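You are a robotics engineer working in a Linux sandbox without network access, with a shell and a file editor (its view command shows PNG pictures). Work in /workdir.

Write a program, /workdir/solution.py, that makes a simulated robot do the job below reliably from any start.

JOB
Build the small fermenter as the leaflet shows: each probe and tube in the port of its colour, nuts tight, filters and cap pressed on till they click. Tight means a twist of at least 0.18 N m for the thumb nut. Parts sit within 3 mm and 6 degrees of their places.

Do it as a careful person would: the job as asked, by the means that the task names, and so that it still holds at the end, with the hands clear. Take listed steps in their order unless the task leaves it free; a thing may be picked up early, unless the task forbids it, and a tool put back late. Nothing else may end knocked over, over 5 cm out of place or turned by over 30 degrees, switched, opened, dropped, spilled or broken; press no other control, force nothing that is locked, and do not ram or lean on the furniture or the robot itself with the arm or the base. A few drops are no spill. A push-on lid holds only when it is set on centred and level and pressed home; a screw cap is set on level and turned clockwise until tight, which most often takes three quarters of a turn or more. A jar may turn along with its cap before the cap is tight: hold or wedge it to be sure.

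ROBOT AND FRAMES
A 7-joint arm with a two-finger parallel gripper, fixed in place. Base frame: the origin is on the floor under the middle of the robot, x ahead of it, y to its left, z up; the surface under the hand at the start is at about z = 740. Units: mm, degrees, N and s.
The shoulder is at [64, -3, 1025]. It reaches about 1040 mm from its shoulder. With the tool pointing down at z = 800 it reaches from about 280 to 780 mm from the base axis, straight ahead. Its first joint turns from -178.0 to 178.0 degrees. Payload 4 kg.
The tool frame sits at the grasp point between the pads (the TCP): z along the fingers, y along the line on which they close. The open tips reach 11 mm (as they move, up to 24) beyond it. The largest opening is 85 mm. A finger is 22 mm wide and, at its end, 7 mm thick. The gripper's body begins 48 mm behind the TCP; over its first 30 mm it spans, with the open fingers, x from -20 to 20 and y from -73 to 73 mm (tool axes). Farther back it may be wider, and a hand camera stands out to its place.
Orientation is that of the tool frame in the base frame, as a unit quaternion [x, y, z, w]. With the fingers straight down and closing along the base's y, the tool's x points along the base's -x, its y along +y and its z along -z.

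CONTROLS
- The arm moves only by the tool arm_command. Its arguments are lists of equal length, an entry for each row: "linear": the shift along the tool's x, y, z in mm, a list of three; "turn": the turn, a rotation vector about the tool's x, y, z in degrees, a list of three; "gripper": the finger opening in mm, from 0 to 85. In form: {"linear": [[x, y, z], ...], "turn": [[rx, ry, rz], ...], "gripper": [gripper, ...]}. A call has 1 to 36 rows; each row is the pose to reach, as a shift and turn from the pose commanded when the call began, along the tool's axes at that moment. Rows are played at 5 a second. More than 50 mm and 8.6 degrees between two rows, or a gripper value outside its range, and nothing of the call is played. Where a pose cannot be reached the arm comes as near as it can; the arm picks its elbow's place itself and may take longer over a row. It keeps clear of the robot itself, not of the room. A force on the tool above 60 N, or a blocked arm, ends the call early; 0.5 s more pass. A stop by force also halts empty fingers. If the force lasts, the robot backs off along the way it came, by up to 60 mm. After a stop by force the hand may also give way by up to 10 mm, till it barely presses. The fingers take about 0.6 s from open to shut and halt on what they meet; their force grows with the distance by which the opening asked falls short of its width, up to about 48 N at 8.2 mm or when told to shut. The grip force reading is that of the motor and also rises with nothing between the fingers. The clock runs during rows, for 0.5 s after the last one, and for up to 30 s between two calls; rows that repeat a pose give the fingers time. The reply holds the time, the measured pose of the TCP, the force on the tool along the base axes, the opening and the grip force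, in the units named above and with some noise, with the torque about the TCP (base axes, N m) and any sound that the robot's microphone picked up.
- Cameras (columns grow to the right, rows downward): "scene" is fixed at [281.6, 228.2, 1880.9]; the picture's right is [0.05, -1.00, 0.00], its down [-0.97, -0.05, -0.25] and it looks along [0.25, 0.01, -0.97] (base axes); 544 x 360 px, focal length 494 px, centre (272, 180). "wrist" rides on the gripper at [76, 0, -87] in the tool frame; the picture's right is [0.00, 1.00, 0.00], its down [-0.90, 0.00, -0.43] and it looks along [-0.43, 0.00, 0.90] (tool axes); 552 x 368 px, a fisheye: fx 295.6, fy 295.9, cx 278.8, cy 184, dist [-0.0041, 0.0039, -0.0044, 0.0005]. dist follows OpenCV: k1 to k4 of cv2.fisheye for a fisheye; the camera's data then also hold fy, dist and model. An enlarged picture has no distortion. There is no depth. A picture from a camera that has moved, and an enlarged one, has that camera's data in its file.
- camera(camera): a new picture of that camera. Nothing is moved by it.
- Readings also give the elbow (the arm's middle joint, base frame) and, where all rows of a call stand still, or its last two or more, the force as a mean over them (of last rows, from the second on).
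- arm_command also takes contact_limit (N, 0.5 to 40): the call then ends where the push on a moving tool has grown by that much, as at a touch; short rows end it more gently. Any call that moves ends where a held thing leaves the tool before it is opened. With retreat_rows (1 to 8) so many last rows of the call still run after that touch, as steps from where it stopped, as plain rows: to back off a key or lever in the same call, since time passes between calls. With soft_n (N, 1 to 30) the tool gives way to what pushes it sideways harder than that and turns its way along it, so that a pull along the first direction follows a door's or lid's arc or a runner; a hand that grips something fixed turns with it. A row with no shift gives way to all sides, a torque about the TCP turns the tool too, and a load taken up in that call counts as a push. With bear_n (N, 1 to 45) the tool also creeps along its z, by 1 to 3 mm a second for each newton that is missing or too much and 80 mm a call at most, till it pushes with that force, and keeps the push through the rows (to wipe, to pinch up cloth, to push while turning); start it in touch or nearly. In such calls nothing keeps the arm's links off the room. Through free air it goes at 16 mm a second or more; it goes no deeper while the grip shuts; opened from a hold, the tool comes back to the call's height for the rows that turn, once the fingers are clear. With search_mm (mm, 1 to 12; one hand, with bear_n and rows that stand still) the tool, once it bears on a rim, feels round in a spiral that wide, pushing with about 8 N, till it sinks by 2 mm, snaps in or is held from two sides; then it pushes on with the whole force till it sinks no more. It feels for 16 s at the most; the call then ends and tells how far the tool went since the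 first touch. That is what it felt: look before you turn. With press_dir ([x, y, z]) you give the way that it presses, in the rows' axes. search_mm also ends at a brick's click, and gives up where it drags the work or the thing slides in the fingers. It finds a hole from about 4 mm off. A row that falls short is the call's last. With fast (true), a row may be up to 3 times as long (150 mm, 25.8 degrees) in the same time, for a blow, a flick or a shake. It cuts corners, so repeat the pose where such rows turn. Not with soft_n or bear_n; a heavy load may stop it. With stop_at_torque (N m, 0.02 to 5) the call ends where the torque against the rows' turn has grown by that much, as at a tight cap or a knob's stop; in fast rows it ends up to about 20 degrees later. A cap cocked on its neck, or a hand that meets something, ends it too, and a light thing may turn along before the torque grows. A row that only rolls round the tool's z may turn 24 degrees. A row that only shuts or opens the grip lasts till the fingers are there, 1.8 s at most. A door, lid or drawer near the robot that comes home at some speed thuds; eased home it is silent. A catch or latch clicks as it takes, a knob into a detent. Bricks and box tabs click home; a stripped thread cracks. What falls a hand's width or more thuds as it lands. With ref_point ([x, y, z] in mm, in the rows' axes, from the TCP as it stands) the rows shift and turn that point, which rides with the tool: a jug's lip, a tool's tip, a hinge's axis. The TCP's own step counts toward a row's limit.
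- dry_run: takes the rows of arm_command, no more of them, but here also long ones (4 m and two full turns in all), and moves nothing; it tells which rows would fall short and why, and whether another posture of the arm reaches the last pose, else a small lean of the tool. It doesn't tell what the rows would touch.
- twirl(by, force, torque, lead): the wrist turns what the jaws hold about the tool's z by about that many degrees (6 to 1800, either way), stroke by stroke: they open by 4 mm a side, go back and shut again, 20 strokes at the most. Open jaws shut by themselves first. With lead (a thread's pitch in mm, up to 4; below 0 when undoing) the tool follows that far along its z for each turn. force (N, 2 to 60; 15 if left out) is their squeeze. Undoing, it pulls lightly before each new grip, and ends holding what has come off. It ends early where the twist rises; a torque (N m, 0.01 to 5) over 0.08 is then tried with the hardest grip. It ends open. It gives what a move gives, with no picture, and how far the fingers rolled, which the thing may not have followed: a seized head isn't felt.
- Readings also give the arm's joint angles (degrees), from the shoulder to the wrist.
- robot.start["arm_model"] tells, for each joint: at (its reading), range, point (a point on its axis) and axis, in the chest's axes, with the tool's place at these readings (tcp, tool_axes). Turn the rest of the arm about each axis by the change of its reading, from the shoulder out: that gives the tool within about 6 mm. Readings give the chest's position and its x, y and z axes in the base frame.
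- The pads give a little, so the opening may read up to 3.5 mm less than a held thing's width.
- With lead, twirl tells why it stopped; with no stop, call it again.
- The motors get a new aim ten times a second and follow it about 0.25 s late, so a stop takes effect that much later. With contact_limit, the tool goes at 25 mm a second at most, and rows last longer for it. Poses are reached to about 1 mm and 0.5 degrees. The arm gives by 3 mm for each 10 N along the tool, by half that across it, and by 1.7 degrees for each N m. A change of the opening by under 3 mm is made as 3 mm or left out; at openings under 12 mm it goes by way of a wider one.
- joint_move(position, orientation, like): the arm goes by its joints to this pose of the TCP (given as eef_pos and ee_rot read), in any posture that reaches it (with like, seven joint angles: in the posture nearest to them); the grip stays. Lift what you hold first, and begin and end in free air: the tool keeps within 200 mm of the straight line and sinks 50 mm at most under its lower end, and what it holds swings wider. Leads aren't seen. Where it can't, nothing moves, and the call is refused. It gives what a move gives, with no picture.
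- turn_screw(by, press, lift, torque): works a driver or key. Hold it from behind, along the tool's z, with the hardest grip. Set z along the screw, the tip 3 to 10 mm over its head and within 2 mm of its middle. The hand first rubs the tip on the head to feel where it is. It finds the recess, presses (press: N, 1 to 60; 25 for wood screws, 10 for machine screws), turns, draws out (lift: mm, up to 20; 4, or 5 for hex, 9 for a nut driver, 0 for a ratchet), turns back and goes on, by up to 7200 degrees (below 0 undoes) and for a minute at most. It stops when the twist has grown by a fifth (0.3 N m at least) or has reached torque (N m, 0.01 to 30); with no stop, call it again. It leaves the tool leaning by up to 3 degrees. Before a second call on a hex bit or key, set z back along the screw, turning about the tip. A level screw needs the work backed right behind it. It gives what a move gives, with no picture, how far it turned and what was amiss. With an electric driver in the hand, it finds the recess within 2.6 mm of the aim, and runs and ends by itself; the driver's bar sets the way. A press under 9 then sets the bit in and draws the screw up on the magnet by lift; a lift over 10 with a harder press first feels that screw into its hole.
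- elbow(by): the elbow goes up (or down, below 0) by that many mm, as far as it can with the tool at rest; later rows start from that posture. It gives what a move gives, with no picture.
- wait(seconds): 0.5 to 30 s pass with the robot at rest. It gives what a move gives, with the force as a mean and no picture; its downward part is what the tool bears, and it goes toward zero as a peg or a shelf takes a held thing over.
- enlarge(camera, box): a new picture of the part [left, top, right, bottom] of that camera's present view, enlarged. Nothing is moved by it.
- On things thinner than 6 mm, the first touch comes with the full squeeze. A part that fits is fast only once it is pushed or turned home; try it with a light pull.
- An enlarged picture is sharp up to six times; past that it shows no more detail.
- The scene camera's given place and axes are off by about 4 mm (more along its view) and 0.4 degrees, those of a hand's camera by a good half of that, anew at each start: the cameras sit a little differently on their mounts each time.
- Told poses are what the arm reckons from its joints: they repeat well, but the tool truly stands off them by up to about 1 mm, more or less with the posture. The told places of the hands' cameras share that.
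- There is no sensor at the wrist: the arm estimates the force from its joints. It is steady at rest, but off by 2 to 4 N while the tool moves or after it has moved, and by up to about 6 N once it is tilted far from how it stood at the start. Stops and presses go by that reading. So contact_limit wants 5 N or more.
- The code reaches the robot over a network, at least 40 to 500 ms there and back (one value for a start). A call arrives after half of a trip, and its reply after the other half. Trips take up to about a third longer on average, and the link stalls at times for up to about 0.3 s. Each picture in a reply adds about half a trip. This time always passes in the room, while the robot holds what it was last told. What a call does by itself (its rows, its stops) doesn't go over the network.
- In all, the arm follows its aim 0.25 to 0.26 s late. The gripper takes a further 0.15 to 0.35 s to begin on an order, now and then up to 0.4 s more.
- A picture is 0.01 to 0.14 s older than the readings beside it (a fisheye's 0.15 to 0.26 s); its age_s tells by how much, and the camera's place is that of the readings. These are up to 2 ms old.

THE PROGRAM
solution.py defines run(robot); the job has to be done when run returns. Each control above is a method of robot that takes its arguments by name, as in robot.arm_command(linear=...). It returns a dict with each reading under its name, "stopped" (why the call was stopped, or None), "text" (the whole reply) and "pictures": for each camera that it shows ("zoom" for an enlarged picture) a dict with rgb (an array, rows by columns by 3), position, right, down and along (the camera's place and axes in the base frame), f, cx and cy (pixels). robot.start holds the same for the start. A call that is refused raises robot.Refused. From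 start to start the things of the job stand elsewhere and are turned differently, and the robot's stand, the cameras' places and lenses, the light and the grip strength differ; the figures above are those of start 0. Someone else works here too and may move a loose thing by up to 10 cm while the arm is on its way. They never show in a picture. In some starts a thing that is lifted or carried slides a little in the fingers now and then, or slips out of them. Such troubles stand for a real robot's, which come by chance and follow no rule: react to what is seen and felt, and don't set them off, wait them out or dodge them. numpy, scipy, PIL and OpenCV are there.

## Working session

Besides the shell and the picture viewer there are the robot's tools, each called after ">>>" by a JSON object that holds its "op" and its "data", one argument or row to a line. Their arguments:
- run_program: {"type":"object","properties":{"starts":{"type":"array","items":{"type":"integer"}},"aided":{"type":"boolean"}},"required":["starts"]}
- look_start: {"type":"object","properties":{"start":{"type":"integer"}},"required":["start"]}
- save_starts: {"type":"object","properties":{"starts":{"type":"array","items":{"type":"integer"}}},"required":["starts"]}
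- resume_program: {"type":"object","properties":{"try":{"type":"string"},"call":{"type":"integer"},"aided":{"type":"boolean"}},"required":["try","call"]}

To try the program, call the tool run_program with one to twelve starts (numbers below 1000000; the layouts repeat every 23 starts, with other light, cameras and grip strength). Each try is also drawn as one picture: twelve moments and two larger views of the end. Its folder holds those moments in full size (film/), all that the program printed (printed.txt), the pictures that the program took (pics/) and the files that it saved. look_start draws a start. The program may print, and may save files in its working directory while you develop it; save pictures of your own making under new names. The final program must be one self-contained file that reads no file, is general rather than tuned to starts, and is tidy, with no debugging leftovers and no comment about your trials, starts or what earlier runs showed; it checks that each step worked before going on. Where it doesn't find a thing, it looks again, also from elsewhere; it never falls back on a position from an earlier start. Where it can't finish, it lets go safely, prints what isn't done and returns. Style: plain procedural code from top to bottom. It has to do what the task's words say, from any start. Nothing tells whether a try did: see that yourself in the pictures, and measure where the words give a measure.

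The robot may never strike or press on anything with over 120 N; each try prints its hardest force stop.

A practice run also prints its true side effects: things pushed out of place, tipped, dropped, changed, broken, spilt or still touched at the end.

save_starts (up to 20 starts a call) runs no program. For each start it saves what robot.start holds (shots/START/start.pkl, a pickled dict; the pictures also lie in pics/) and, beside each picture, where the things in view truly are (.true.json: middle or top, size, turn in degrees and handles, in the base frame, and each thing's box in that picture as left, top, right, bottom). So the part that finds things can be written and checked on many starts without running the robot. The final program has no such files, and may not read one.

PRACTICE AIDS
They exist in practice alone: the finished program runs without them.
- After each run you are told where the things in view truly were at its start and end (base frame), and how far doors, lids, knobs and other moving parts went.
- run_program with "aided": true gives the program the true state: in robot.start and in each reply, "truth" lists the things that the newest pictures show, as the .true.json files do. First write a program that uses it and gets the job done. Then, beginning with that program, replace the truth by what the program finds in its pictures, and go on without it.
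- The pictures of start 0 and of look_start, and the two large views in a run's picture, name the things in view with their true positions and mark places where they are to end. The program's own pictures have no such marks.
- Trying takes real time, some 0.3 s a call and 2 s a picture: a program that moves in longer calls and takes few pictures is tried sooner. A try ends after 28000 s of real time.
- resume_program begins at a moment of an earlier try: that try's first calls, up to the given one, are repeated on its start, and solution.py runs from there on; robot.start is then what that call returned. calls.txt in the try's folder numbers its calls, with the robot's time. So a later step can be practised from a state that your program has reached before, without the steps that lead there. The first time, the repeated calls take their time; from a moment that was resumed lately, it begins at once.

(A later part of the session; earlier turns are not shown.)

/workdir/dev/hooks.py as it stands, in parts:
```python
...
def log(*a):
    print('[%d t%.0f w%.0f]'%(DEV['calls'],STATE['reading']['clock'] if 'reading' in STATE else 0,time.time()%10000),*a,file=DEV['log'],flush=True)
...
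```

```bash
cd /workdir; grep -v "  fit " runs/023_start0/log.txt | cut -c1-230 | head -230
```

```text
[3 t10 w9335] REFUSED joint_move it found no way there; nothing moved
[27 t43 w9379] survey -> [('shaft', array([668., -56.])), ('harvest tube', array([670.,  -8.])), ('condenser', array([ 666., -104.])), ('sparger', array([718.,  14.])), ('red probe', array([717., -34.])), ('yellow probe', array([7
[55 t120 w9422] calibrate -> (True, array([ 1.76,  0.52,  2.33,  0.13, -0.12,  0.03])) 43.1s
[59 t126 w9426] resight -> True 0.1s
[59 t126 w9426] find_assembly -> None 3.8s
[59 t126 w9426] == checkpoint begun
[59 t126 w9426] ==== step 0 shaft
[59 t126 w9426] plan_grip shaft -> {'cost': 0.0, 'lean': 0.0, 'offset': (0, 0), 'take': 350.0, 'give': 20.0, 'fall': 0.0} 0.1s
[66 t136 w9432]     arm_command {'contact_limit': 8.0} pos [667.7 -57.3 873.9] F [-0.4, 0.1, -0.7] M [-0.05, -0.15, 0.01] op 21.6 
[69 t142 w9436] take shaft -> True 9.8s
[73 t147 w9442] check_load -> (True, array([ -0.28,  -0.46, 128.84]), array([  0.27,   0.37, -57.3 ])) 2.1s
[74 t147 w9444] resight -> True 0.2s
[76 t150 w9448]     arm_command {'contact_limit': 9.0} pos [602.7 162.3 884.9] F [-0.9, 0.7, 1.2] M [-0.07, -0.02, 0.14] op 8.0 
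[76 t153 w9448] insert -> True 12.4s
[79 t156 w9451] resight -> True 0.2s
[80 t156 w9452] in_place shaft -> True 0.2s
[80 t156 w9452] confirm shaft -> True 2.1s
[80 t156 w9452] == checkpoint 00
[80 t156 w9452] ==== step 1 impeller
[80 t156 w9461] plan_grip impeller -> {'cost': 5.6, 'lean': 3.0, 'offset': (0, 0), 'take': 334.2, 'give': 20.0, 'fall': 42.0} 9.1s
[87 t173 w9470]     arm_command {'contact_limit': 8.0} pos [ 578.5 -166.1  764.4] F [0.1, 0.3, -0.2] M [-0.18, -0.09, -0.09] op 58.4 
[90 t179 w9473] take impeller -> True 11.4s
[94 t184 w9480] check_load -> (True, array([-1.99, -0.25, 24.9 ]), array([  3.69,  -0.5 , -57.18])) 3.1s
[95 t184 w9482] resight -> True 0.1s
[97 t188 w9489]     arm_command {'contact_limit': 9.0} pos [603.5 161.4 847. ] F [0.1, 0.7, -0.9] M [-0.08, 0.0, -0.09] op 44.0 
[97 t194 w9489] insert -> True 16.1s
[100 t197 w9492] resight -> True 0.1s
[101 t197 w9493] in_place impeller -> True 0.3s
[101 t197 w9493] confirm impeller -> True 2.1s
[101 t197 w9493] == checkpoint 01
[101 t197 w9493] ==== step 2 sleeve
[101 t197 w9502] plan_grip sleeve -> {'cost': 3.8, 'lean': 0.0, 'offset': (0, 0), 'take': 10.0, 'give': 20.0, 'fall': 21.0} 8.7s
[108 t214 w9512]     arm_command {'contact_limit': 8.0} pos [410.5 134.  767.4] F [-0.3, 0.7, -1.4] M [-0.2, -0.2, 0.01] op 32.0 
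[111 t220 w9515] take sleeve -> True 12.5s
[115 t225 w9522] check_load -> (True, array([ 0.61, -0.39, 27.89]), array([ -0.93,   0.07, -57.29])) 1.9s
[116 t225 w9523] resight -> True 0.1s
[118 t228 w9531]     arm_command {'contact_limit': 9.0} pos [603.2 161.1 847.1] F [-0.3, 1.9, 0.4] M [-0.27, -0.15, -0.08] op 17.6 
[118 t234 w9531] insert -> True 16.6s
[121 t238 w9535] resight -> True 0.1s
[122 t238 w9536] in_place sleeve -> True 0.1s
[122 t238 w9536] confirm sleeve -> True 1.9s
[122 t238 w9536] == checkpoint 02
[122 t238 w9536] ==== step 3 impeller
[122 t238 w9537] plan_grip impeller -> {'cost': 1.0, 'lean': 6.0, 'offset': (0, 0), 'take': 385.4, 'give': 20.0, 'fall': 3.0} 0.8s
[129 t248 w9544]     arm_command {'contact_limit': 8.0} pos [420.4 414.3 765.6] F [-0.2, -0.2, 0.2] M [-0.04, -0.06, -0.04] op 58.4 
[132 t253 w9546] take impeller -> True 9.2s
[136 t260 w9555] check_load -> (True, array([-2.9 , -0.28, 25.68]), array([  6.97,   0.08, -56.87])) 2.9s
[137 t260 w9557] resight -> True 0.3s
[139 t264 w9567]     arm_command {'contact_limit': 9.0} pos [602.8 162.1 846. ] F [0.4, -0.7, -0.9] M [0.13, -0.05, -0.01] op 44.0 
[139 t270 w9567] insert -> True 20.3s
[142 t273 w9571] resight -> True 0.2s
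[143 t273 w9572] in_place impeller -> True 0.2s
[143 t273 w9572] confirm impeller -> True 2.2s
[143 t273 w9572] == checkpoint 03
[143 t273 w9572] ==== step 4 gasket
[143 t273 w9576] plan_grip gasket -> {'cost': 1.7, 'lean': 0.0, 'offset': (0, 59.5), 'take': 80.0, 'give': 10.0, 'fall': 6.0} 3.8s
[150 t288 w9585]     arm_command {'contact_limit': 8.0} pos [497.5 -26.7 775. ] F [-0.1, 0.2, 0.3] M [-0.07, -0.06, 0.14] op 28.8 
[153 t293 w9588] take gasket -> True 12.0s
[157 t303 w9599] check_load -> (True, array([-0.62, 58.71, 23.76]), array([  0.24,   0.14, -57.3 ])) 1.5s
[158 t303 w9600] resight -> True 0.1s
[160 t305 w9604]     arm_command {'contact_limit': 9.0} pos [592.2 219.3 874.7] F [-0.6, 0.8, -1.6] M [0.02, -0.07, -0.05] op 15.6 
[160 t308 w9604] insert -> True 16.3s
[163 t311 w9607] resight -> True 0.1s
[164 t311 w9608] in_place gasket -> True 0.2s
[164 t311 w9608] confirm gasket -> True 1.9s
[164 t311 w9608] == checkpoint 04
[164 t311 w9608] ==== step 5 plate
[164 t311 w9609] plan_grip nut -> {'cost': 0.8, 'lean': 0.0, 'offset': (0, 0), 'take': 30.0, 'give': 30.0, 'fall': 0.0} 0.5s
[164 t311 w9609] plan_grip nut -> {'cost': 0.0, 'lean': 0.0, 'offset': (0, 0), 'take': 40.0, 'give': 40.0, 'fall': 0.0} 0.2s
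[164 t311 w9610] plan_grip plate -> {'cost': 0.7, 'lean': 6.0, 'offset': (0, 0), 'take': 83.4, 'give': 310.0, 'fall': 0.0} 1.1s
[169 t322 w9616] resight -> True 0.2s
[176 t335 w9624]     arm_command {'contact_limit': 8.0} pos [618.3 413.3 781.7] F [0.6, 1.0, -0.3] M [-0.07, 0.1, -0.07] op 44.8 
[179 t340 w9627] take plate -> True 11.4s
[183 t350 w9637] check_load -> (True, array([-3.61, -0.27, 41.33]), array([  5.84,   0.09, -57.  ])) 1.6s
[185 t352 w9645]     arm_command {'contact_limit': 9.0} pos [602.8 162.2 891.7] F [1.0, -0.1, -1.2] M [-0.06, 0.04, 0.09] op 29.6 
[185 t356 w9645] insert -> True 17.9s
[188 t359 w9649] resight -> True 0.1s
[189 t359 w9650] in_place plate -> True 0.1s
[189 t359 w9650] confirm plate -> True 1.8s
[189 t359 w9650] == checkpoint 05
[189 t359 w9650] ==== step 6 nut
[189 t359 w9650] plan_grip nut -> {'cost': 0.5, 'lean': 0.0, 'offset': (0, 0), 'take': 30.0, 'give': 10.0, 'fall': 0.0} 0.4s
[196 t370 w9658]     arm_command {'contact_limit': 8.0} pos [397.  190.1 767. ] F [-0.9, 1.7, -1.2] M [-0.3, -0.19, -0.04] op 40.0 
[199 t375 w9660] take nut -> True 9.9s
[203 t380 w9666] check_load -> (True, array([ 0.72, -0.24, 26.76]), array([ -1.07,  -0.28, -57.29])) 1.8s
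[204 t380 w9668] resight -> True 0.2s
[206 t383 w9673]     arm_command {'contact_limit': 9.0} pos [551.3 111.3 894.5] F [-0.9, 3.5, 2.1] M [-0.15, -0.06, -0.07] op 25.6 
[206 t385 w9673] insert -> True 12.6s
[209 t388 w9677] resight -> True 0.3s
[210 t388 w9678] in_place nut -> True 0.2s
[210 t388 w9678] confirm nut -> True 2.3s
[210 t388 w9679] plan_strokes nut -> (0, 152.6594365333502, 265) 1.0s
[215 t394 w9683] resight -> True 0.2s
[216 t394 w9684]     arm_command {'contact_limit': 8.0} pos [551.6 110.4 892. ] F [-0.7, -0.1, -1.2] M [-0.02, -0.12, 0.15] op 34.4 
[219 t402 w9706]     arm_command {'stop_at_torque': 0.25} pos [551.5 110.8 892. ] F [-0.1, 2.1, -1.4] M [-0.11, -0.05, -0.02] op 26.0 
[220 t410 w9709] twist_about -> -0.05 2.9s
[222 t413 w9712] twist_about -> -0.04 0.6s
[226 t422 w9737]     arm_command {'stop_at_torque': 0.25} pos [551.7 111.2 892.2] F [0.7, 1.1, -1.3] M [0.19, -0.06, 0.08] op 25.6 
[227 t430 w9740] twist_about -> 0.05 3.2s
[229 t433 w9743] twist_about -> -0.07 0.9s
[233 t442 w9774]     arm_command {'stop_at_torque': 0.25} pos [552.3 111.8 892. ] F [2.5, 3.4, 0.3] M [-0.03, -0.05, -0.01] op 25.2 
[234 t452 w9778] twist_about -> -0.049 3.3s
[236 t455 w9781] twist_about -> 0.031 0.6s
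[240 t464 w9812]     arm_command {'stop_at_torque': 0.25} pos [551.6 111.  891.6] F [0.2, 2.2, -0.6] M [-0.23, -0.22, -0.04] op 25.2 
[241 t474 w9816] twist_about -> -0.049 3.4s
[243 t477 w9819] twist_about -> -0.04 0.7s
[247 t486 w9848]     arm_command {'stop_at_torque': 0.25} pos [551.8 111.4 892.1] F [1.7, 3.7, -0.6] M [0.05, -0.16, -0.09] op 25.6 
[248 t494 w9851] twist_about -> -0.079 3.6s
[250 t497 w9854] twist_about -> -0.13 0.7s
[254 t506 w9883]     arm_command {'stop_at_torque': 0.25} pos [551.7 111.3 891.9] F [0.2, 0.2, -1.9] M [0.04, -0.11, -0.08] op 26.0 
[255 t514 w9888] twist_about -> -0.069 4.4s
[257 t517 w9891] twist_about -> -0.05 0.7s
[261 t526 w9932]     arm_command {'stop_at_torque': 0.25} pos [551.8 111.4 892. ] F [0.9, 2.5, -0.4] M [0.12, -0.12, 0.13] op 26.0 
[262 t537 w9936] twist_about -> 0.151 4.0s
[264 t539 w9939] twist_about -> 0.08 0.7s
[268 t548 w9972]     arm_command {'stop_at_torque': 0.25} pos [551.7 111.3 891.7] F [1.3, 2.5, -0.3] M [0.09, -0.15, 0.01] op 26.0 
[269 t557 w9976] twist_about -> 0.0 3.6s
[271 t560 w9979] twist_about -> -0.05 0.7s
[275 t569 w9995]     arm_command {'stop_at_torque': 0.25} pos [551.8 110.9 892.3] F [-0.9, 0.0, -0.3] M [0.11, -0.2, -0.17] op 25.2 stopped in row 8: the torque grew by the amount asked; the commanded pose is now the measured one
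[277 t574 w3] twist_about -> 0.17 4.5s
[279 t576 w6] twist_about -> 0.039 0.7s
[283 t581 w17]     arm_command {'stop_at_torque': 0.25} pos [551.5 111.4 892.6] F [0.5, 2.5, -0.9] M [-0.37, -0.14, -0.47] op 25.2 stopped in row 2: the torque grew by the amount asked; the commanded pose is now the measured one
[285 t584 w24] twist_about -> 0.55 3.8s
[287 t587 w27] twist_about -> -0.0 0.7s
[291 t590 w34]     arm_command {'stop_at_torque': 0.25} pos [551.7 110.7 892.7] F [0.4, 0.2, -0.6] M [0.07, -0.15, -0.17] op 25.2 stopped in row 3: the torque grew by the amount asked; the commanded pose is now the measured one
[293 t594 w41] twist_about -> 0.28 3.5s
[295 t596 w45] twist_about -> -0.089 0.8s
[298 t599 w47] resight -> True 0.1s
[299 t599 w48] in_place nut -> True 0.1s
[299 t599 w48] confirm nut -> True 1.9s
[299 t599 w48] == checkpoint 06
[299 t599 w48] ==== step 7 nut
[299 t599 w48] plan_grip nut -> {'cost': 0.2, 'lean': 0.0, 'offset': (0, 0), 'take': 40.0, 'give': 10.0, 'fall': 0.0} 0.2s
[306 t612 w57]     arm_command {'contact_limit': 8.0} pos [379.3 294.2 766.9] F [0.2, 1.1, -1.4] M [-0.23, -0.16, -0.13] op 40.4 
[309 t617 w60] take nut -> True 11.8s
[313 t624 w70] check_load -> (True, array([ 1.06, -0.31, 26.63]), array([ -1.04,  -0.06, -57.29])) 1.8s
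[314 t624 w72] resight -> True 0.1s
[316 t627 w78]     arm_command {'contact_limit': 9.0} pos [674.3 153.6 901.4] F [0.7, -0.5, -0.5] M [-0.05, 0.06, -0.09] op 26.0 stopped in row 6: the force on the tool changed by as much as was asked; the commanded pose now lies 
[319 t632 w84] check_load -> (True, array([ 1.29, -0.38, 26.31]), array([ -2.26,   0.07, -57.26])) 1.9s
[320 t632 w86] resight -> True 0.1s
[322 t635 w91]     arm_command {'contact_limit': 16.0} pos [673.8 154.4 893.9] F [1.1, 1.4, 2.3] M [0.11, -0.24, 0.04] op 26.0 
[322 t636 w91] insert -> True 30.8s
[325 t640 w96] resight -> True 0.1s
[326 t640 w97] in_place nut -> True 0.1s
[326 t640 w97] confirm nut -> True 1.9s
[326 t640 w97] plan_strokes nut -> (0, 154.0810713417487, 265) 0.7s
[331 t646 w102] resight -> True 0.1s
[332 t646 w103]     arm_command {'contact_limit': 8.0} pos [674.3 153.8 891.8] F [0.7, -0.8, -0.7] M [0.03, -0.14, -0.03] op 34.8 
[335 t653 w136]     arm_command {'stop_at_torque': 0.25} pos [674.8 154.7 892. ] F [2.7, 3.0, 1.6] M [0.08, -0.03, -0.05] op 26.0 
[336 t664 w140] twist_about -> -0.061 4.4s
[338 t666 w144] twist_about -> -0.11 0.9s
[342 t676 w177]     arm_command {'stop_at_torque': 0.25} pos [674.8 154.7 891.4] F [3.0, 3.0, -0.9] M [0.18, -0.09, -0.15] op 25.6 
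[343 t686 w181] twist_about -> -0.171 4.1s
[345 t689 w186] twist_about -> -0.001 0.6s
[349 t699 w221]     arm_command {'stop_at_torque': 0.25} pos [674.9 155.2 891.7] F [3.4, 3.6, -1.6] M [0.32, 0.13, 0.08] op 25.2 
[350 t708 w225] twist_about -> 0.049 3.8s
[352 t711 w229] twist_about -> 0.001 0.9s
[356 t720 w260]     arm_command {'stop_at_torque': 0.25} pos [674.8 154.7 892. ] F [0.9, 4.0, -1.1] M [-0.14, -0.44, 0.09] op 25.6 
[357 t729 w265] twist_about -> 0.101 4.5s
[359 t732 w271] twist_about -> 0.001 0.8s
[363 t741 w301]     arm_command {'stop_at_torque': 0.25} pos [674.7 154.5 891.8] F [2.0, 2.3, 0.3] M [0.09, -0.31, -0.03] op 25.6 
[364 t749 w304] twist_about -> -0.03 3.6s
[366 t752 w308] twist_about -> -0.13 0.7s
[370 t761 w351]     arm_command {'stop_at_torque': 0.25} pos [674.6 153.9 891.3] F [1.0, 3.8, -1.5] M [-0.18, -0.02, -0.05] op 26.0 
[371 t774 w355] twist_about -> -0.049 4.0s
[373 t776 w359] twist_about -> -0.03 0.6s
[377 t786 w395]     arm_command {'stop_at_torque': 0.25} pos [674.8 154.5 891.2] F [2.2, 2.5, -2.3] M [0.08, 0.01, -0.17] op 26.0 
[378 t794 w400] twist_about -> -0.121 5.0s
[380 t797 w404] twist_about -> -0.16 0.8s
[384 t806 w434]     arm_command {'stop_at_torque': 0.25} pos [674.8 153.9 891.2] F [-0.5, 0.2, -0.5] M [0.02, -0.19, 0.05] op 25.6 
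[385 t814 w437] twist_about -> 0.02 3.8s
[387 t817 w441] twist_about -> 0.01 0.6s
[391 t827 w459]     arm_command {'stop_at_torque': 0.25} pos [674.6 154.  892.1] F [-1.1, 2.0, -0.5] M [-0.29, -0.13, -0.39] op 25.2 stopped in row 6: the torque grew by the amount asked; the commanded pose is now the measured one
[393 t831 w469] twist_about -> 0.28 5.3s
[395 t833 w473] twist_about -> 0.01 0.7s
[399 t837 w481]     arm_command {'stop_at_torque': 0.25} pos [674.4 154.1 893.2] F [-0.7, 1.4, 1.2] M [-0.04, -0.14, -0.05] op 25.6 stopped in row 2: the torque grew by the amount asked; the commanded pose is now the measured one
[401 t840 w489] twist_about -> 0.05 4.1s
[403 t843 w492] twist_about -> -0.15 0.7s
[407 t846 w499]     arm_command {'stop_at_torque': 0.25} pos [675.2 153.6 892.7] F [0.9, 0.2, 0.2] M [-0.04, -0.01, -0.12] op 25.6 stopped in row 2: the torque grew by the amount asked; the commanded pose is now the measured one
[409 t849 w507] twist_about -> 0.25 4.4s
[411 t852 w511] twist_about -> 0.09 0.7s
[415 t855 w518]     arm_command {'stop_at_torque': 0.25} pos [674.2 153.9 892.3] F [-1.2, -0.1, -1.0] M [0.02, -0.44, -0.21] op 25.2 stopped in row 2: the torque grew by the amount asked; the commanded pose is now the measured one
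[417 t858 w526] twist_about -> 0.1 4.5s
[419 t860 w530] twist_about -> 0.001 0.7s
[423 t864 w538]     arm_command {'stop_at_torque': 0.25} pos [674.5 154.  892.1] F [1.3, 0.7, -0.9] M [-0.1, -0.08, -0.05] op 25.2 stopped in row 2: the torque grew by the amount asked; the commanded pose is now the measured one
[425 t867 w546] twist_about -> 0.25 4.8s
[427 t869 w550] twist_about -> 0.019 0.7s
[431 t872 w558]     arm_command {'stop_at_torque': 0.25} pos [674.2 154.1 892.7] F [1.2, 0.0, -1.7] M [0.07, -0.29, -0.16] op 25.2 stopped in row 2: the torque grew by the amount asked; the commanded pose is now the measured one
[433 t876 w567] twist_about -> 0.221 4.6s
[435 t878 w570] twist_about -> 0.031 0.7s
[439 t881 w579]     arm_command {'stop_at_torque': 0.25} pos [674.7 153.7 892.1] F [2.2, 1.0, -0.7] M [-0.28, 0.04, -0.05] op 25.2 stopped in row 2: the torque grew by the amount asked; the commanded pose is now the measured one
[441 t884 w587] twist_about -> 0.129 4.5s
[443 t887 w591] twist_about -> -0.02 0.7s
[447 t890 w599]     arm_command {'stop_at_torque': 0.25} pos [673.7 154.4 892.9] F [0.5, 0.9, -0.5] M [-0.03, -0.21, -0.14] op 25.2 stopped in row 2: the torque grew by the amount asked; the commanded pose is now the measured one
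[449 t893 w607] twist_about -> 0.11 4.1s
[451 t896 w610] twist_about -> -0.069 0.7s
[455 t899 w617]     arm_command {'stop_at_torque': 0.25} pos [674.6 154.3 892.7] F [1.8, 0.9, 0.5] M [-0.02, 0.05, -0.18] op 25.2 stopped in row 2: the torque grew by the amount asked; the commanded pose is now the measured one
[457 t902 w625] twist_about -> 0.189 4.2s
[459 t904 w628] twist_about -> -0.02 0.7s
[463 t908 w637]     arm_command {'stop_at_torque': 0.25} pos [674.4 154.  892.8] F [3.1, 3.0, -0.3] M [-0.27, 0.01, -0.13] op 25.2 stopped in row 2: the torque grew by the amount asked; the commanded pose is now the measured one
[465 t911 w645] twist_about -> 0.15 4.4s
[467 t914 w649] twist_about -> -0.09 0.7s
[471 t917 w657]     arm_command {'stop_at_torque': 0.25} pos [673.7 154.5 892.6] F [-1.2, 2.1, -0.1] M [-0.5, -0.12, -0.03] op 25.2 stopped in row 2: the torque grew by the amount asked; the commanded pose is now the measured one
[473 t920 w665] twist_about -> 0.28 4.2s
[475 t922 w668] twist_about -> -0.059 0.6s
[478 t925 w671] resight -> True 0.1s
[479 t925 w672] in_place nut -> True 0.1s
[479 t925 w672] confirm nut -> True 1.8s
[479 t925 w672] == checkpoint 07
[479 t925 w672] ==== step 8 nut
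[479 t925 w672] plan_grip nut -> {'cost': 1.4, 'lean': 15.0, 'offset': (0, 0), 'take': 60.0, 'give': 20.0, 'fall': 0.0} 0.6s
[486 t938 w680]     arm_command {'contact_limit': 8.0} pos [479.5 621.2 769.3] F [0.1, 1.1, 0.8] M [-0.34, -0.11, 0.01] op 39.6 
[489 t944 w684] take nut -> True 11.4s
[493 t950 w692] check_load -> (True, array([-6.62, -0.38, 28.05]), array([ 13.83,   0.52, -55.6 ])) 1.8s
[494 t950 w694] resight -> True 0.1s
[496 t953 w700]     arm_command {'contact_limit': 9.0} pos [561.8 220.1 902.3] F [-1.8, 1.5, -0.9] M [-0.02, -0.27, -0.02] op 25.2 stopped in row 6: the force on the tool changed by as much as was asked; the commanded pose now lie
[499 t957 w708] check_load -> (True, array([-6.6 , -0.32, 28.03]), array([ 13.85,   0.23, -55.6 ])) 1.7s
[500 t957 w709] resight -> True 0.1s
[502 t960 w716]     arm_command {'contact_limit': 16.0} pos [562.2 217.6 905.3] F [-0.9, 0.3, 1.0] M [-0.1, -0.13, 0.1] op 25.2 stopped in row 6: the force on the tool changed by as much as was asked; the commanded pose now lies o
[505 t964 w724]     arm_command {'contact_limit': 16.0} pos [562.8 220.1 903.7] F [-1.7, 0.2, 0.8] M [-0.11, -0.33, -0.02] op 25.2 stopped in row 5: the force on the tool changed by as much as was asked; the commanded pose now lie
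[508 t968 w733]     arm_command {'contact_limit': 16.0} pos [561.5 217.4 905.3] F [-1.4, 0.5, 0.2] M [-0.22, -0.28, 0.02] op 25.2 stopped in row 5: the force on the tool changed by as much as was asked; the commanded pose now lies
[511 t972 w739]     arm_command {'contact_limit': 16.0} pos [561.7 220.6 896.6] F [-1.4, 0.7, 4.0] M [-0.14, -0.06, 0.06] op 25.2 
[511 t974 w739] insert -> True 55.5s
[514 t976 w743] resight -> True 0.1s
[515 t976 w744] in_place nut -> True 0.1s
[515 t976 w744] confirm nut -> True 2.0s
[515 t976 w745] plan_strokes nut -> (0, 163.59390802733074, 265) 0.8s
[520 t984 w749] resight -> True 0.1s
[521 t984 w750]     arm_command {'contact_limit': 8.0} pos [562.6 219.1 891.8] F [-1.0, 0.1, -0.3] M [0.07, -0.23, 0.0] op 35.2 
[524 t991 w778]     arm_command {'stop_at_torque': 0.25} pos [562.5 220.9 892.2] F [1.8, 3.7, 0.3] M [0.27, 0.09, -0.07] op 25.6 
```

View /workdir/runs/023_start0/film.png

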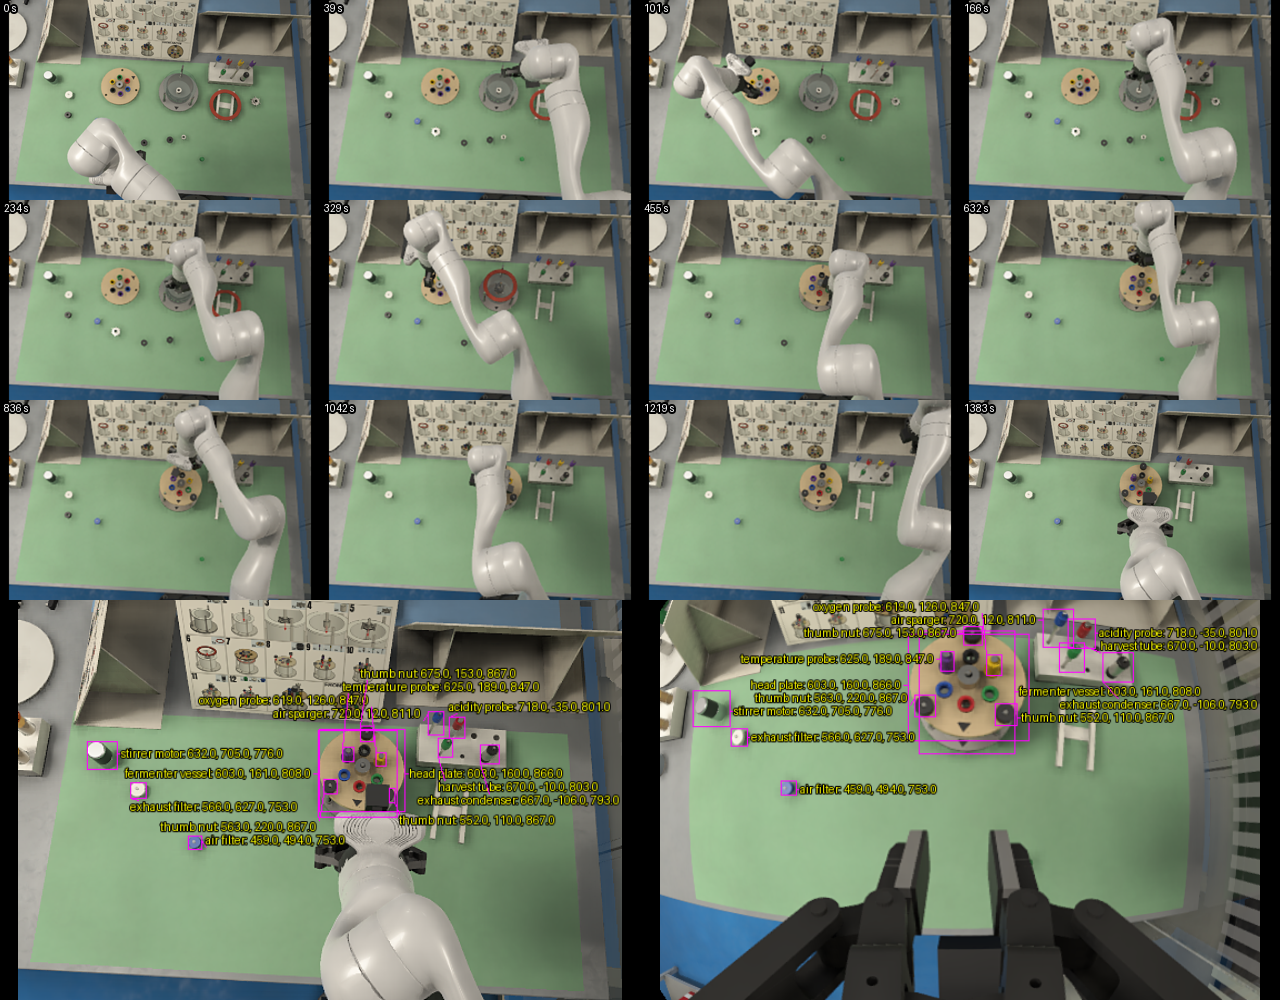

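```bash
cd /workdir; cat > lg.sh <<'E'
#!/bin/bash
# lg.sh run start from to [fit]
f=$(ls -d runs/$(printf %03d $1)_start$2)/log.txt
awk -v a=$3 -v b=$4 '{n=substr($1,2)+0; if($1 !~ /^\[/ || (n>=a && n<=b)) print}' $f | { [ -n "$5" ] && cat || grep -v "  fit "; } | sed -E 's/ w[0-9]+\]/]/; s/the force on the tool changed by as much as was asked.*/force/; s/the torque grew by the amount asked.*/torque/; s/arm_command //; s/ [0-9.]+s$//; s/  +/ /g; s/contact_limit/cl/; s/stop_at_torque/tq/' | cut -c1-200
E
chmod +x lg.sh; ./lg.sh 23 0 600 705 fit | tail -75
```

```text
[606 t1201] twist_about -> 0.208
[608 t1204] twist_about -> -0.049
[611 t1206] fit f611_098 [602.94 159.25 740. ] d [ 0.37 -0.42 0. ] tilt [0. 0.] yaw 174.4 s 0.59
[611 t1206] resight -> True
[612 t1206] fit f612_099 [562.32 219.45 859.92] d [0.01 0.77 0. ] tilt [0. 0.] yaw -40.0 s 0.58
[612 t1206] in_place nut -> True
[612 t1206] confirm nut -> True
[612 t1206] == checkpoint 08
[612 t1206] ==== step 9 purple probe
[612 t1206] plan_grip purple probe -> {'cost': 1.4, 'lean': 10.0, 'offset': (0, 0), 'take': 290.0, 'give': 20.0, 'fall': 0.0}
[617 t1222] fit f617_100 [ 714.28 -131.01 745. ] d [ 0.83 -1.38 0. ] tilt [0.01 0.14] yaw -0.0 s 0.59
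[619 t1223] {'cl': 8.0} pos [ 714.5 -131.1 852.3] F [-1.8, 0.6, -0.1] M [-0.1, -0.38, 0.07] op 31.6 
[622 t1230] take purple probe -> True
[626 t1237] fit f626_101 [624.18 188.48 887.74] d [-0.64 0.22 -0.19] tilt [-0.2 0.03] yaw 89.9 s 0.57
[626 t1237] fit f626_102 [623.94 188.43 886.59] d [ 0.13 0.08 -0.24] tilt [-0.37 -0.03] yaw 89.9 s 0.58
[626 t1237] check_load -> (True, array([-19.52, -0.52, 106.21]), array([ 9.82, 0.16, -56.45]))
[627 t1237] fit f627_103 [602.85 159.39 740. ] d [-0.09 0.14 0. ] tilt [0. 0.] yaw 174.1 s 0.61
[627 t1237] resight -> True
[629 t1240] {'cl': 9.0} pos [625.4 189.4 898.5] F [-1.7, -1.0, 0.7] M [0.03, -0.19, 0.15] op 17.6 
[629 t1247] insert -> True
[632 t1250] fit f632_104 [601.94 159.25 740. ] d [-0.91 -0.14 0. ] tilt [0. 0.] yaw 174.4 s 0.62
[632 t1250] resight -> True
[633 t1250] fit f633_105 [624.34 188.36 790.71] d [ 0.95 -0.97 0. ] tilt [-0.11 0.3 ] yaw 90.0 s 0.50
[633 t1250] in_place purple probe -> True
[633 t1250] confirm purple probe -> True
[633 t1250] == checkpoint 09
[633 t1250] ==== step 10 yellow probe
[633 t1250] plan_grip yellow probe -> {'cost': 2.2, 'lean': 15.0, 'offset': (0, 0), 'take': 310.0, 'give': 330.0, 'fall': 0.0}
[638 t1260] fit f638_106 [715.72 -82.97 745. ] d [ 0.58 -1.31 0. ] tilt [-0.13 0.17] yaw 0.0 s 0.66
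[640 t1261] {'cl': 8.0} pos [715.7 -83.1 853.5] F [0.6, -0.1, 0.2] M [-0.08, 0.04, 0.01] op 32.4 
[643 t1268] take yellow probe -> True
[647 t1273] fit f647_107 [617.1 125.25 887.34] d [-0.02 0.65 0.15] tilt [-0.17 -0.18] yaw 20.2 s 0.55
[647 t1273] fit f647_108 [617.49 125.01 889.61] d [-0.32 0.18 0.05] tilt [ 0.01 -0.31] yaw 20.2 s 0.58
[647 t1273] check_load -> (True, array([-28.45, -0.38, 104.13]), array([ 14.88, 0.07, -55.34]))
[648 t1273] fit f648_109 [603.51 159.77 740. ] d [1.58 0.52 0. ] tilt [0. 0.] yaw 174.6 s 0.46
[648 t1273] resight -> True
[650 t1276] {'cl': 9.0} pos [618.9 125.7 898.8] F [-1.1, -0.7, 3.2] M [-0.18, -0.25, 0.13] op 17.6 
[650 t1282] insert -> True
[653 t1286] fit f653_110 [604.43 158.59 740. ] d [ 0.92 -1.18 0. ] tilt [0. 0.] yaw 177.4 s 0.31
[653 t1286] resight -> True
[654 t1286] fit f654_111 [619.12 125.06 788.41] d [-1.69 -0.9 0. ] tilt [-1.1 0.63] yaw 23.5 s 0.57
[654 t1286] in_place yellow probe -> True
[654 t1286] confirm yellow probe -> True
[654 t1286] == checkpoint 10
[654 t1286] ==== step 11 red probe
[654 t1286] plan_grip red probe -> {'cost': 2.1, 'lean': -8.0, 'offset': (0, 0), 'take': 240.0, 'give': 10.0, 'fall': 0.0}
[659 t1296] fit f659_112 [718.43 -35.5 745. ] d [ 1.62 -1.81 0. ] tilt [-0.47 0.39] yaw 0.0 s 0.54
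[661 t1298] {'cl': 8.0} pos [717.9 -35.1 852.6] F [0.6, -1.0, 0.8] M [0.06, 0.04, 0.03] op 32.4 
[664 t1304] take red probe -> True
[668 t1313] fit f668_113 [568.46 158.7 885.49] d [-0.12 -1.13 -0.11] tilt [-0.47 0.73] yaw 130.2 s 0.64
[668 t1313] fit f668_114 [568.19 158.68 884.58] d [ 0.08 0.05 -0.39] tilt [-0.79 0.65] yaw 130.2 s 0.65
[668 t1313] check_load -> (True, array([ 14.31, 0.31, 106.86]), array([ -8.1 , -0.42, -56.72]))
[669 t1313] fit f669_115 [601.15 159.08 740. ] d [-3.28 0.49 0. ] tilt [0. 0.] yaw 178.5 s 0.21
[669 t1313] resight -> False
[673 t1320] fit f673_116 [603.19 158.16 740. ] d [-1.24 -0.43 0. ] tilt [0. 0.] yaw 176.1 s 0.25
[673 t1320] resight -> False
[676 t1323] fit f676_117 [603.62 159.3 844.42] d [-0.81 0.71 0. ] tilt [0. 0.] yaw 177.5 s 0.36
[676 t1323] fit f676_118 [602.84 159.15 844.42] d [-0.79 -0.14 0. ] tilt [0. 0.] yaw 174.0 s 0.54
[679 t1329] fit f679_119 [597.52 162.78 745.3 ] d [-5.31 3.63 0. ] tilt [0. 0.] yaw 173.8 s 0.17
[679 t1329] resight -> False
[682 t1332] fit f682_120 [603.74 159.95 844.42] d [0.91 0.8 0. ] tilt [0. 0.] yaw 174.0 s 0.38
[682 t1332] fit f682_121 [603.05 159.6 844.42] d [-0.7 -0.35 0. ] tilt [0. 0.] yaw 174.4 s 0.51
[685 t1341] fit f685_122 [604.98 163.03 755.1 ] d [1.93 3.43 0. ] tilt [0. 0.] yaw 173.5 s 0.05
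[685 t1341] resight -> False
[688 t1344] fit f688_123 [603.11 158.71 844.42] d [ 0.06 -0.9 0. ] tilt [0. 0.] yaw 174.3 s 0.43
[688 t1344] fit f688_124 [602.51 158.74 844.42] d [-0.6 0.03 0. ] tilt [0. 0.] yaw 174.1 s 0.53
[691 t1352] fit f691_125 [603.56 154.99 771.89] d [ 1.06 -3.75 0. ] tilt [0. 0.] yaw 169.9 s 0.28
[691 t1352] resight -> False
[694 t1355] fit f694_126 [603.71 159.53 844.42] d [1.2 0.79 0. ] tilt [0. 0.] yaw 173.9 s 0.43
[694 t1355] fit f694_127 [603.02 159.27 844.42] d [-0.68 -0.25 0. ] tilt [0. 0.] yaw 174.4 s 0.42
[697 t1366] fit f697_128 [717.21 -35.3 801.36] d [ 0.27 0.14 -0.38] tilt [0.17 0.27] yaw 0.4 s 0.58
[697 t1366] fit f697_129 [717.26 -35.13 800.68] d [ 0.05 0.17 -0.68] tilt [0.34 0.48] yaw 0.4 s 0.59
[697 t1366] check_load -> (True, array([ 14.11, 0.15, 107.27]), array([ -8.19, -0.26, -56.71]))
[699 t1369] {'cl': 10.0} pos [717. -35.7 852.5] F [-0.9, -1.9, 1.8] M [0.19, -0.17, -0.01] op 18.0 
[704 t1383] END
```

```bash
cd /workdir; ./lg.sh 23 1 0 800 | grep -v "twist_about\|resight -> True\|in_place.*True\|confirm.*True\|checkpoint" | awk '!/tq/ || (n++%4==0)' | cut -c1-170 | head -120; head -1 runs/023_start1/log.txt; tail -1 runs/023_start1/log.txt; tail -1 runs/023_start0/log.txt
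```

```text
[27 t40] survey -> [('shaft', array([ 688., -128.])), ('harvest tube', array([695., -80.])), ('condenser', array([ 681., -176.])), ('sparger', array([746., -63.])), ('red
[55 t116] calibrate -> (True, array([ 0.11, 2.68, -3.71, 0.13, -0.29, -0.14]))
[59 t122] find_assembly -> None
[59 t122] ==== step 0 shaft
[59 t122] plan_grip shaft -> {'cost': 0.1, 'lean': 0.0, 'offset': (0, 0), 'take': 300.0, 'give': 20.0, 'fall': 0.0}
[65 t130] {'cl': 8.0} pos [ 689.7 -127.1 873.2] F [-0.5, -0.2, -0.7] M [0.09, -0.01, 0.13] op 21.6 
[68 t136] take shaft -> True
[72 t143] check_load -> (True, array([ 0.5 , -0.01, 128.79]), array([ 0.13, 0.07, -57.3 ]))
[75 t146] {'cl': 9.0} pos [592. 178.7 884.4] F [-1.7, -0.8, 1.4] M [0.09, -0.18, 0.09] op 8.0 
[75 t148] insert -> True
[79 t152] ==== step 1 impeller
[79 t152] plan_grip impeller -> {'cost': 6.0, 'lean': 0.0, 'offset': (0, 0), 'take': 411.7, 'give': 20.0, 'fall': 42.0}
[86 t169] {'cl': 8.0} pos [423.3 150.9 764.5] F [-0.3, 0.1, 0.1] M [-0.05, 0.06, 0.07] op 57.5 
[89 t174] take impeller -> True
[93 t181] check_load -> (True, array([-1.15, 0.04, 24.83]), array([ 1.02, 0.48, -57.29]))
[96 t185] {'cl': 9.0} pos [593. 179.2 846.9] F [-1.0, -1.0, -0.9] M [0.15, -0.1, 0.02] op 44.1 
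[96 t190] insert -> True
[100 t193] ==== step 2 sleeve
[100 t193] plan_grip sleeve -> {'cost': 3.3, 'lean': 0.0, 'offset': (0, 0), 'take': 10.0, 'give': 20.0, 'fall': 21.0}
[107 t210] {'cl': 8.0} pos [458.9 36.7 766.9] F [-1.1, -0.9, 0.7] M [0.1, -0.13, 0.18] op 31.5 
[110 t215] take sleeve -> True
[114 t222] check_load -> (True, array([ 0.03, 0.13, 27.93]), array([ -1.05, -0.22, -57.29]))
[117 t225] {'cl': 9.0} pos [593.2 178.8 846.9] F [-0.5, 0.4, -0.4] M [-0.02, -0.02, 0.31] op 17.2 
[117 t231] insert -> True
[121 t234] ==== step 3 impeller
[121 t234] plan_grip impeller -> {'cost': 1.0, 'lean': 0.0, 'offset': (0, 0), 'take': 391.1, 'give': 20.0, 'fall': 6.0}
[128 t243] {'cl': 8.0} pos [431.4 305.4 764.9] F [-0.4, -0.8, 0.1] M [0.06, -0.09, 0.09] op 58.0 
[131 t248] take impeller -> True
[135 t254] check_load -> (True, array([-0.33, 0.05, 25.22]), array([ 0.89, 0.41, -57.29]))
[138 t258] {'cl': 9.0} pos [592.8 179.2 849. ] F [-0.2, -1.4, -1.1] M [0.22, 0.0, 0.08] op 44.1 
[138 t264] insert -> True
[142 t267] ==== step 4 gasket
[142 t267] plan_grip gasket -> {'cost': 1.6, 'lean': 0.0, 'offset': (0, 59.5), 'take': 270.0, 'give': 20.0, 'fall': 6.0}
[149 t281] {'cl': 8.0} pos [543.6 -87.5 775.2] F [0.3, -0.6, -0.8] M [0.1, 0.11, 0.17] op 28.8 
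[152 t286] take gasket -> True
[156 t294] check_load -> (True, array([ 0.21, 59. , 23.59]), array([ 0.42, -0.08, -57.3 ]))
[159 t296] {'cl': 9.0} pos [572.4 234.5 874.5] F [-0.3, -1.0, 0.2] M [0.22, 0.0, 0.11] op 16.0 
[159 t298] insert -> True
[163 t301] in_place gasket -> False
[169 t308] ==== step 5 plate
[169 t308] plan_grip white filter -> {'cost': 0.0, 'lean': 0.0, 'offset': (0, 0), 'take': 40.0, 'give': 40.0, 'fall': 0.0}
[169 t308] plan_grip motor -> {'cost': 1.3, 'lean': 10.0, 'offset': (0, 0), 'take': 20.0, 'give': 90.0, 'fall': 0.0}
[169 t308] plan_grip plate -> {'cost': 1.9, 'lean': 10.0, 'offset': (0, 0), 'take': 56.1, 'give': 240.0, 'fall': 0.0}
[179 t335] {'cl': 8.0} pos [651.9 420.5 781.8] F [-0.2, -0.4, -0.8] M [0.09, 0.04, 0.18] op 44.3 
[182 t340] take plate -> True
[186 t352] check_load -> (True, array([-9.12, 0.21, 47.92]), array([ 9.64, -0.04, -56.48]))
[188 t354] {'cl': 9.0} pos [593.7 177.9 898.4] F [-1.8, 0.3, -2.9] M [-0.14, -0.09, 0.15] op 28.3 
[188 t357] insert -> True
[192 t361] ==== step 6 nut
[192 t361] plan_grip nut -> {'cost': 1.2, 'lean': -8.0, 'offset': (0, 0), 'take': 30.0, 'give': 70.0, 'fall': 0.0}
[199 t376] {'cl': 8.0} pos [325.4 176. 768.5] F [0.2, -0.3, -0.8] M [-0.1, 0.14, 0.14] op 40.3 
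[202 t381] take nut -> True
[206 t388] check_load -> (True, array([ 3.87, 0.14, 28.65]), array([ -8.66, -0.2 , -56.64]))
[209 t391] {'cl': 9.0} pos [630. 240.9 902.1] F [-0.9, 0.1, -0.2] M [-0.12, -0.16, 0.12] op 26.0 stopped in row 6: force
[212 t396] check_load -> (True, array([ 3.9 , 0.14, 28.61]), array([ -8.58, -0.2 , -56.65]))
[215 t399] {'cl': 16.0} pos [630.3 240.4 896.1] F [-3.6, -2.9, 1.3] M [-0.02, -0.38, 0.32] op 26.0 
[215 t400] insert -> True
[219 t403] plan_strokes nut -> (0, 162.85736190634012, 265)
[225 t411] {'cl': 8.0} pos [629.8 240.8 891.4] F [-0.9, -0.7, 0.2] M [0.19, -0.06, 0.32] op 34.9 
[228 t418] {'tq': 0.25} pos [630. 240.5 892. ] F [-0.3, -0.8, -0.2] M [0.12, 0.09, 0.22] op 25.6 
[256 t503] {'tq': 0.25} pos [629.9 239.9 891.7] F [-1.6, -3.6, -1.2] M [-0.02, -0.19, 0.14] op 25.2 
[284 t589] {'tq': 0.25} pos [630.2 240.3 892.2] F [-0.8, -0.6, 0.1] M [0.09, -0.2, 0.14] op 26.0 stopped in row 3: torque
[316 t625] ==== step 7 nut
[316 t625] plan_grip nut -> {'cost': 0.2, 'lean': 0.0, 'offset': (0, 0), 'take': 50.0, 'give': 20.0, 'fall': 0.0}
[323 t638] {'cl': 8.0} pos [360.4 350.4 766.3] F [0.3, 0.4, -0.3] M [-0.12, 0.14, 0.15] op 40.3 
[326 t643] take nut -> True
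[330 t650] check_load -> (True, array([-0.16, 0.18, 27.15]), array([ -1.08, -0.46, -57.29]))
[333 t652] {'cl': 9.0} pos [522.5 168.1 901.1] F [-0.7, -0.2, 0.8] M [0.06, 0.03, 0.1] op 26.0 stopped in row 6: force
[336 t657] check_load -> (True, array([-0.23, 0.18, 27.23]), array([ -1.05, -0.45, -57.29]))
[339 t660] {'cl': 16.0} pos [523. 168.3 901.2] F [-3.6, -2.5, 14.0] M [-0.06, 0.27, 0.13] op 26.0 
[342 t664] {'cl': 16.0} pos [523.6 168.3 901.3] F [-2.2, -1.0, 0.1] M [0.1, -0.1, 0.13] op 26.0 stopped in row 5: force
[345 t668] {'cl': 16.0} pos [522.4 168. 900.8] F [-3.6, -3.4, 13.0] M [-0.07, -0.11, 0.09] op 26.0 
[348 t672] {'cl': 16.0} pos [524.3 170.3 902.8] F [-0.8, -1.9, -0.4] M [0.1, -0.04, 0.15] op 26.0 stopped in row 4: force
[351 t676] {'cl': 16.0} pos [522.2 167.1 894. ] F [-0.2, -1.5, 2.8] M [0.06, -0.19, 0.16] op 26.0 
[351 t678] insert -> True
[355 t681] plan_strokes nut -> (0, 160.01117039603125, 265)
[361 t687] {'cl': 8.0} pos [521.8 168.6 892.1] F [-0.9, -1.5, 0.9] M [0.25, 0.0, 0.0] op 34.9 
[364 t694] {'tq': 0.25} pos [522. 166.9 891.4] F [-2.3, -4.9, 0.4] M [0.0, -0.1, 0.08] op 25.6 
[392 t776] {'tq': 0.25} pos [521.8 166.9 892.1] F [-0.1, -4.4, -0.3] M [0.1, 0.24, 0.09] op 26.0 
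[420 t858] {'tq': 0.25} pos [522. 168. 892.8] F [-2.0, -1.9, 1.3] M [0.02, -0.06, -0.21] op 25.2 stopped in row 6: torque
[452 t895] {'tq': 0.25} pos [522.1 167.7 892.9] F [-1.8, -0.8, 1.0] M [-0.23, 0.14, -0.12] op 26.0 stopped in row 2: torque
[484 t930] {'tq': 0.25} pos [521.2 168.1 892.4] F [-3.0, -0.3, -0.7] M [0.0, -0.08, -0.01] op 26.0 stopped in row 2: torque
[516 t966] {'tq': 0.25} pos [521.2 168.2 892. ] F [-1.9, -2.4, 0.9] M [0.26, -0.18, -0.11] op 25.6 stopped in row 2: torque
[548 t1000] {'tq': 0.25} pos [522.4 167.6 892.5] F [-1.3, -1.8, -0.9] M [0.01, 0.01, -0.14] op 26.0 stopped in row 2: torque
[580 t1036] {'tq': 0.25} pos [521.2 168.1 892.7] F [-1.4, -0.7, 0.4] M [0.05, 0.05, -0.04] op 25.6 stopped in row 2: torque
[612 t1070] {'tq': 0.25} pos [521.8 168. 892.6] F [-3.0, 0.4, 0.6] M [-0.16, -0.06, -0.09] op 25.6 stopped in row 2: torque
[644 t1105] {'tq': 0.25} pos [521.9 168.1 892.5] F [-3.0, -0.4, 0.3] M [-0.07, -0.14, 0.17] op 25.6 stopped in row 2: torque
[676 t1139] {'tq': 0.25} pos [522.1 167.8 892.5] F [-1.0, -0.6, 1.0] M [0.12, -0.19, 0.05] op 25.6 stopped in row 2: torque
[708 t1174] {'tq': 0.25} pos [521.9 167.7 892.5] F [-1.1, 0.4, 0.1] M [-0.14, -0.08, -0.08] op 25.6 stopped in row 2: torque
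[740 t1208] {'tq': 0.25} pos [522.6 168. 892.6] F [-2.0, 0.2, -0.1] M [-0.09, -0.09, 0.03] op 25.6 stopped in row 2: torque
[765 t1244] END
[27 t40 w9359]   fit f027_001 [652.97 418.17 740.  ] d [-0.03 -0.83  0.  ] tilt [0. 0.] yaw 0.0 s 0.74
[765 t1244 w1231] END
[704 t1383 w1355] END
```

```bash
cd /workdir; python - <<'E'
import re,numpy as np
for s in (0,1):
    L=open('runs/023_start%d/log.txt'%s).read().split('\n');out=[];stop=None;tw=[]
    for l in L:
        if '==== step' in l and 'nut' in l: out.append('\nNUT')
        if 'stop_at_torque' in l: m=re.search(r'stopped in row (\d+)',l);stop=m and m.group(1);tw=[]
        if 'twist_about' in l:
            tw.append(float(l.split('-> ')[1].split()[0]))
            if len(tw)==2: out.append('%s:%.2f'%(stop or '-',tw[0]-tw[1]))
    print(s,' '.join(out))
E
grep -n "REFUSED" runs/023_*/log.txt | head; grep -h "grip_force" runs/023_start1/calls.txt | head -3; head -5 runs/023_start1/calls.txt | cut -c1-200; ls runs/023_start1 | head -20; du -sh runs; df -h . | tail -1
```

```text
0 
NUT -:-0.01 -:0.12 -:-0.08 -:-0.01 -:0.05 -:-0.02 -:0.07 -:0.05 8:0.13 2:0.55 3:0.37 
NUT -:0.05 -:-0.17 -:0.05 -:0.10 -:0.10 -:-0.02 -:0.04 -:0.01 6:0.27 2:0.20 2:0.16 2:0.10 2:0.23 2:0.19 2:0.15 2:0.18 2:0.21 2:0.24 2:0.34 
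NUT -:-0.07 -:-0.05 -:-0.03 -:0.07 -:-0.03 -:0.14 -:0.03 -:0.04 6:0.01 2:0.16 3:0.22 3:0.26
1 
NUT -:0.01 -:0.13 -:0.00 -:0.01 -:0.08 -:0.02 -:-0.02 -:-0.02 3:0.02 4:0.18 2:0.28 2:0.27 
NUT -:0.03 -:-0.02 -:0.07 -:0.08 -:0.01 -:-0.06 -:-0.04 -:-0.05 6:0.15 2:0.34 3:0.21 2:0.12 2:-0.04 2:-0.16 2:-0.05 2:0.07 2:-0.23 2:-0.10 2:-0.05 2:-0.14 2:0.07 2:-0.07 2:0.05 2:-0.01 2:-0.01 2:-0.12 5:0.14 2:0.09 2:0.05 2:-0.00 2:-0.00 2:0.10 2:0.11 2:0.25 2:0.14 2:-0.09 2:0.16 2:0.07 2:0.22 2:0.07 2:0.04 2:-0.02 2:0.12 2:-0.01 2:0.04 2:0.08 2:0.08 2:0.07 2:0.13 2:0.02 2:0.16
runs/023_start0/log.txt:1:[3 t10 w9335] REFUSED joint_move it found no way there; nothing moved
1 6.2 s joint_move
2 7.4 s arm_command
3 7.5 s enlarge
4 11.7 s joint_move
5 12.9 s arm_command
calls.txt
ck_00.pkl
ck_01.pkl
ck_02.pkl
ck_03.pkl
ck_04.pkl
ck_05.pkl
ck_06.pkl
ck_begun.pkl
f027_001.jpg
f027_002.jpg
f027_003.jpg
f027_004.jpg
f027_005.jpg
f027_006.jpg
f027_007.jpg
f027_008.jpg
f027_009.jpg
f027_010.jpg
f027_011.jpg
530M	runs
/dev/vda        252G  2.1G   80G   3% /
```

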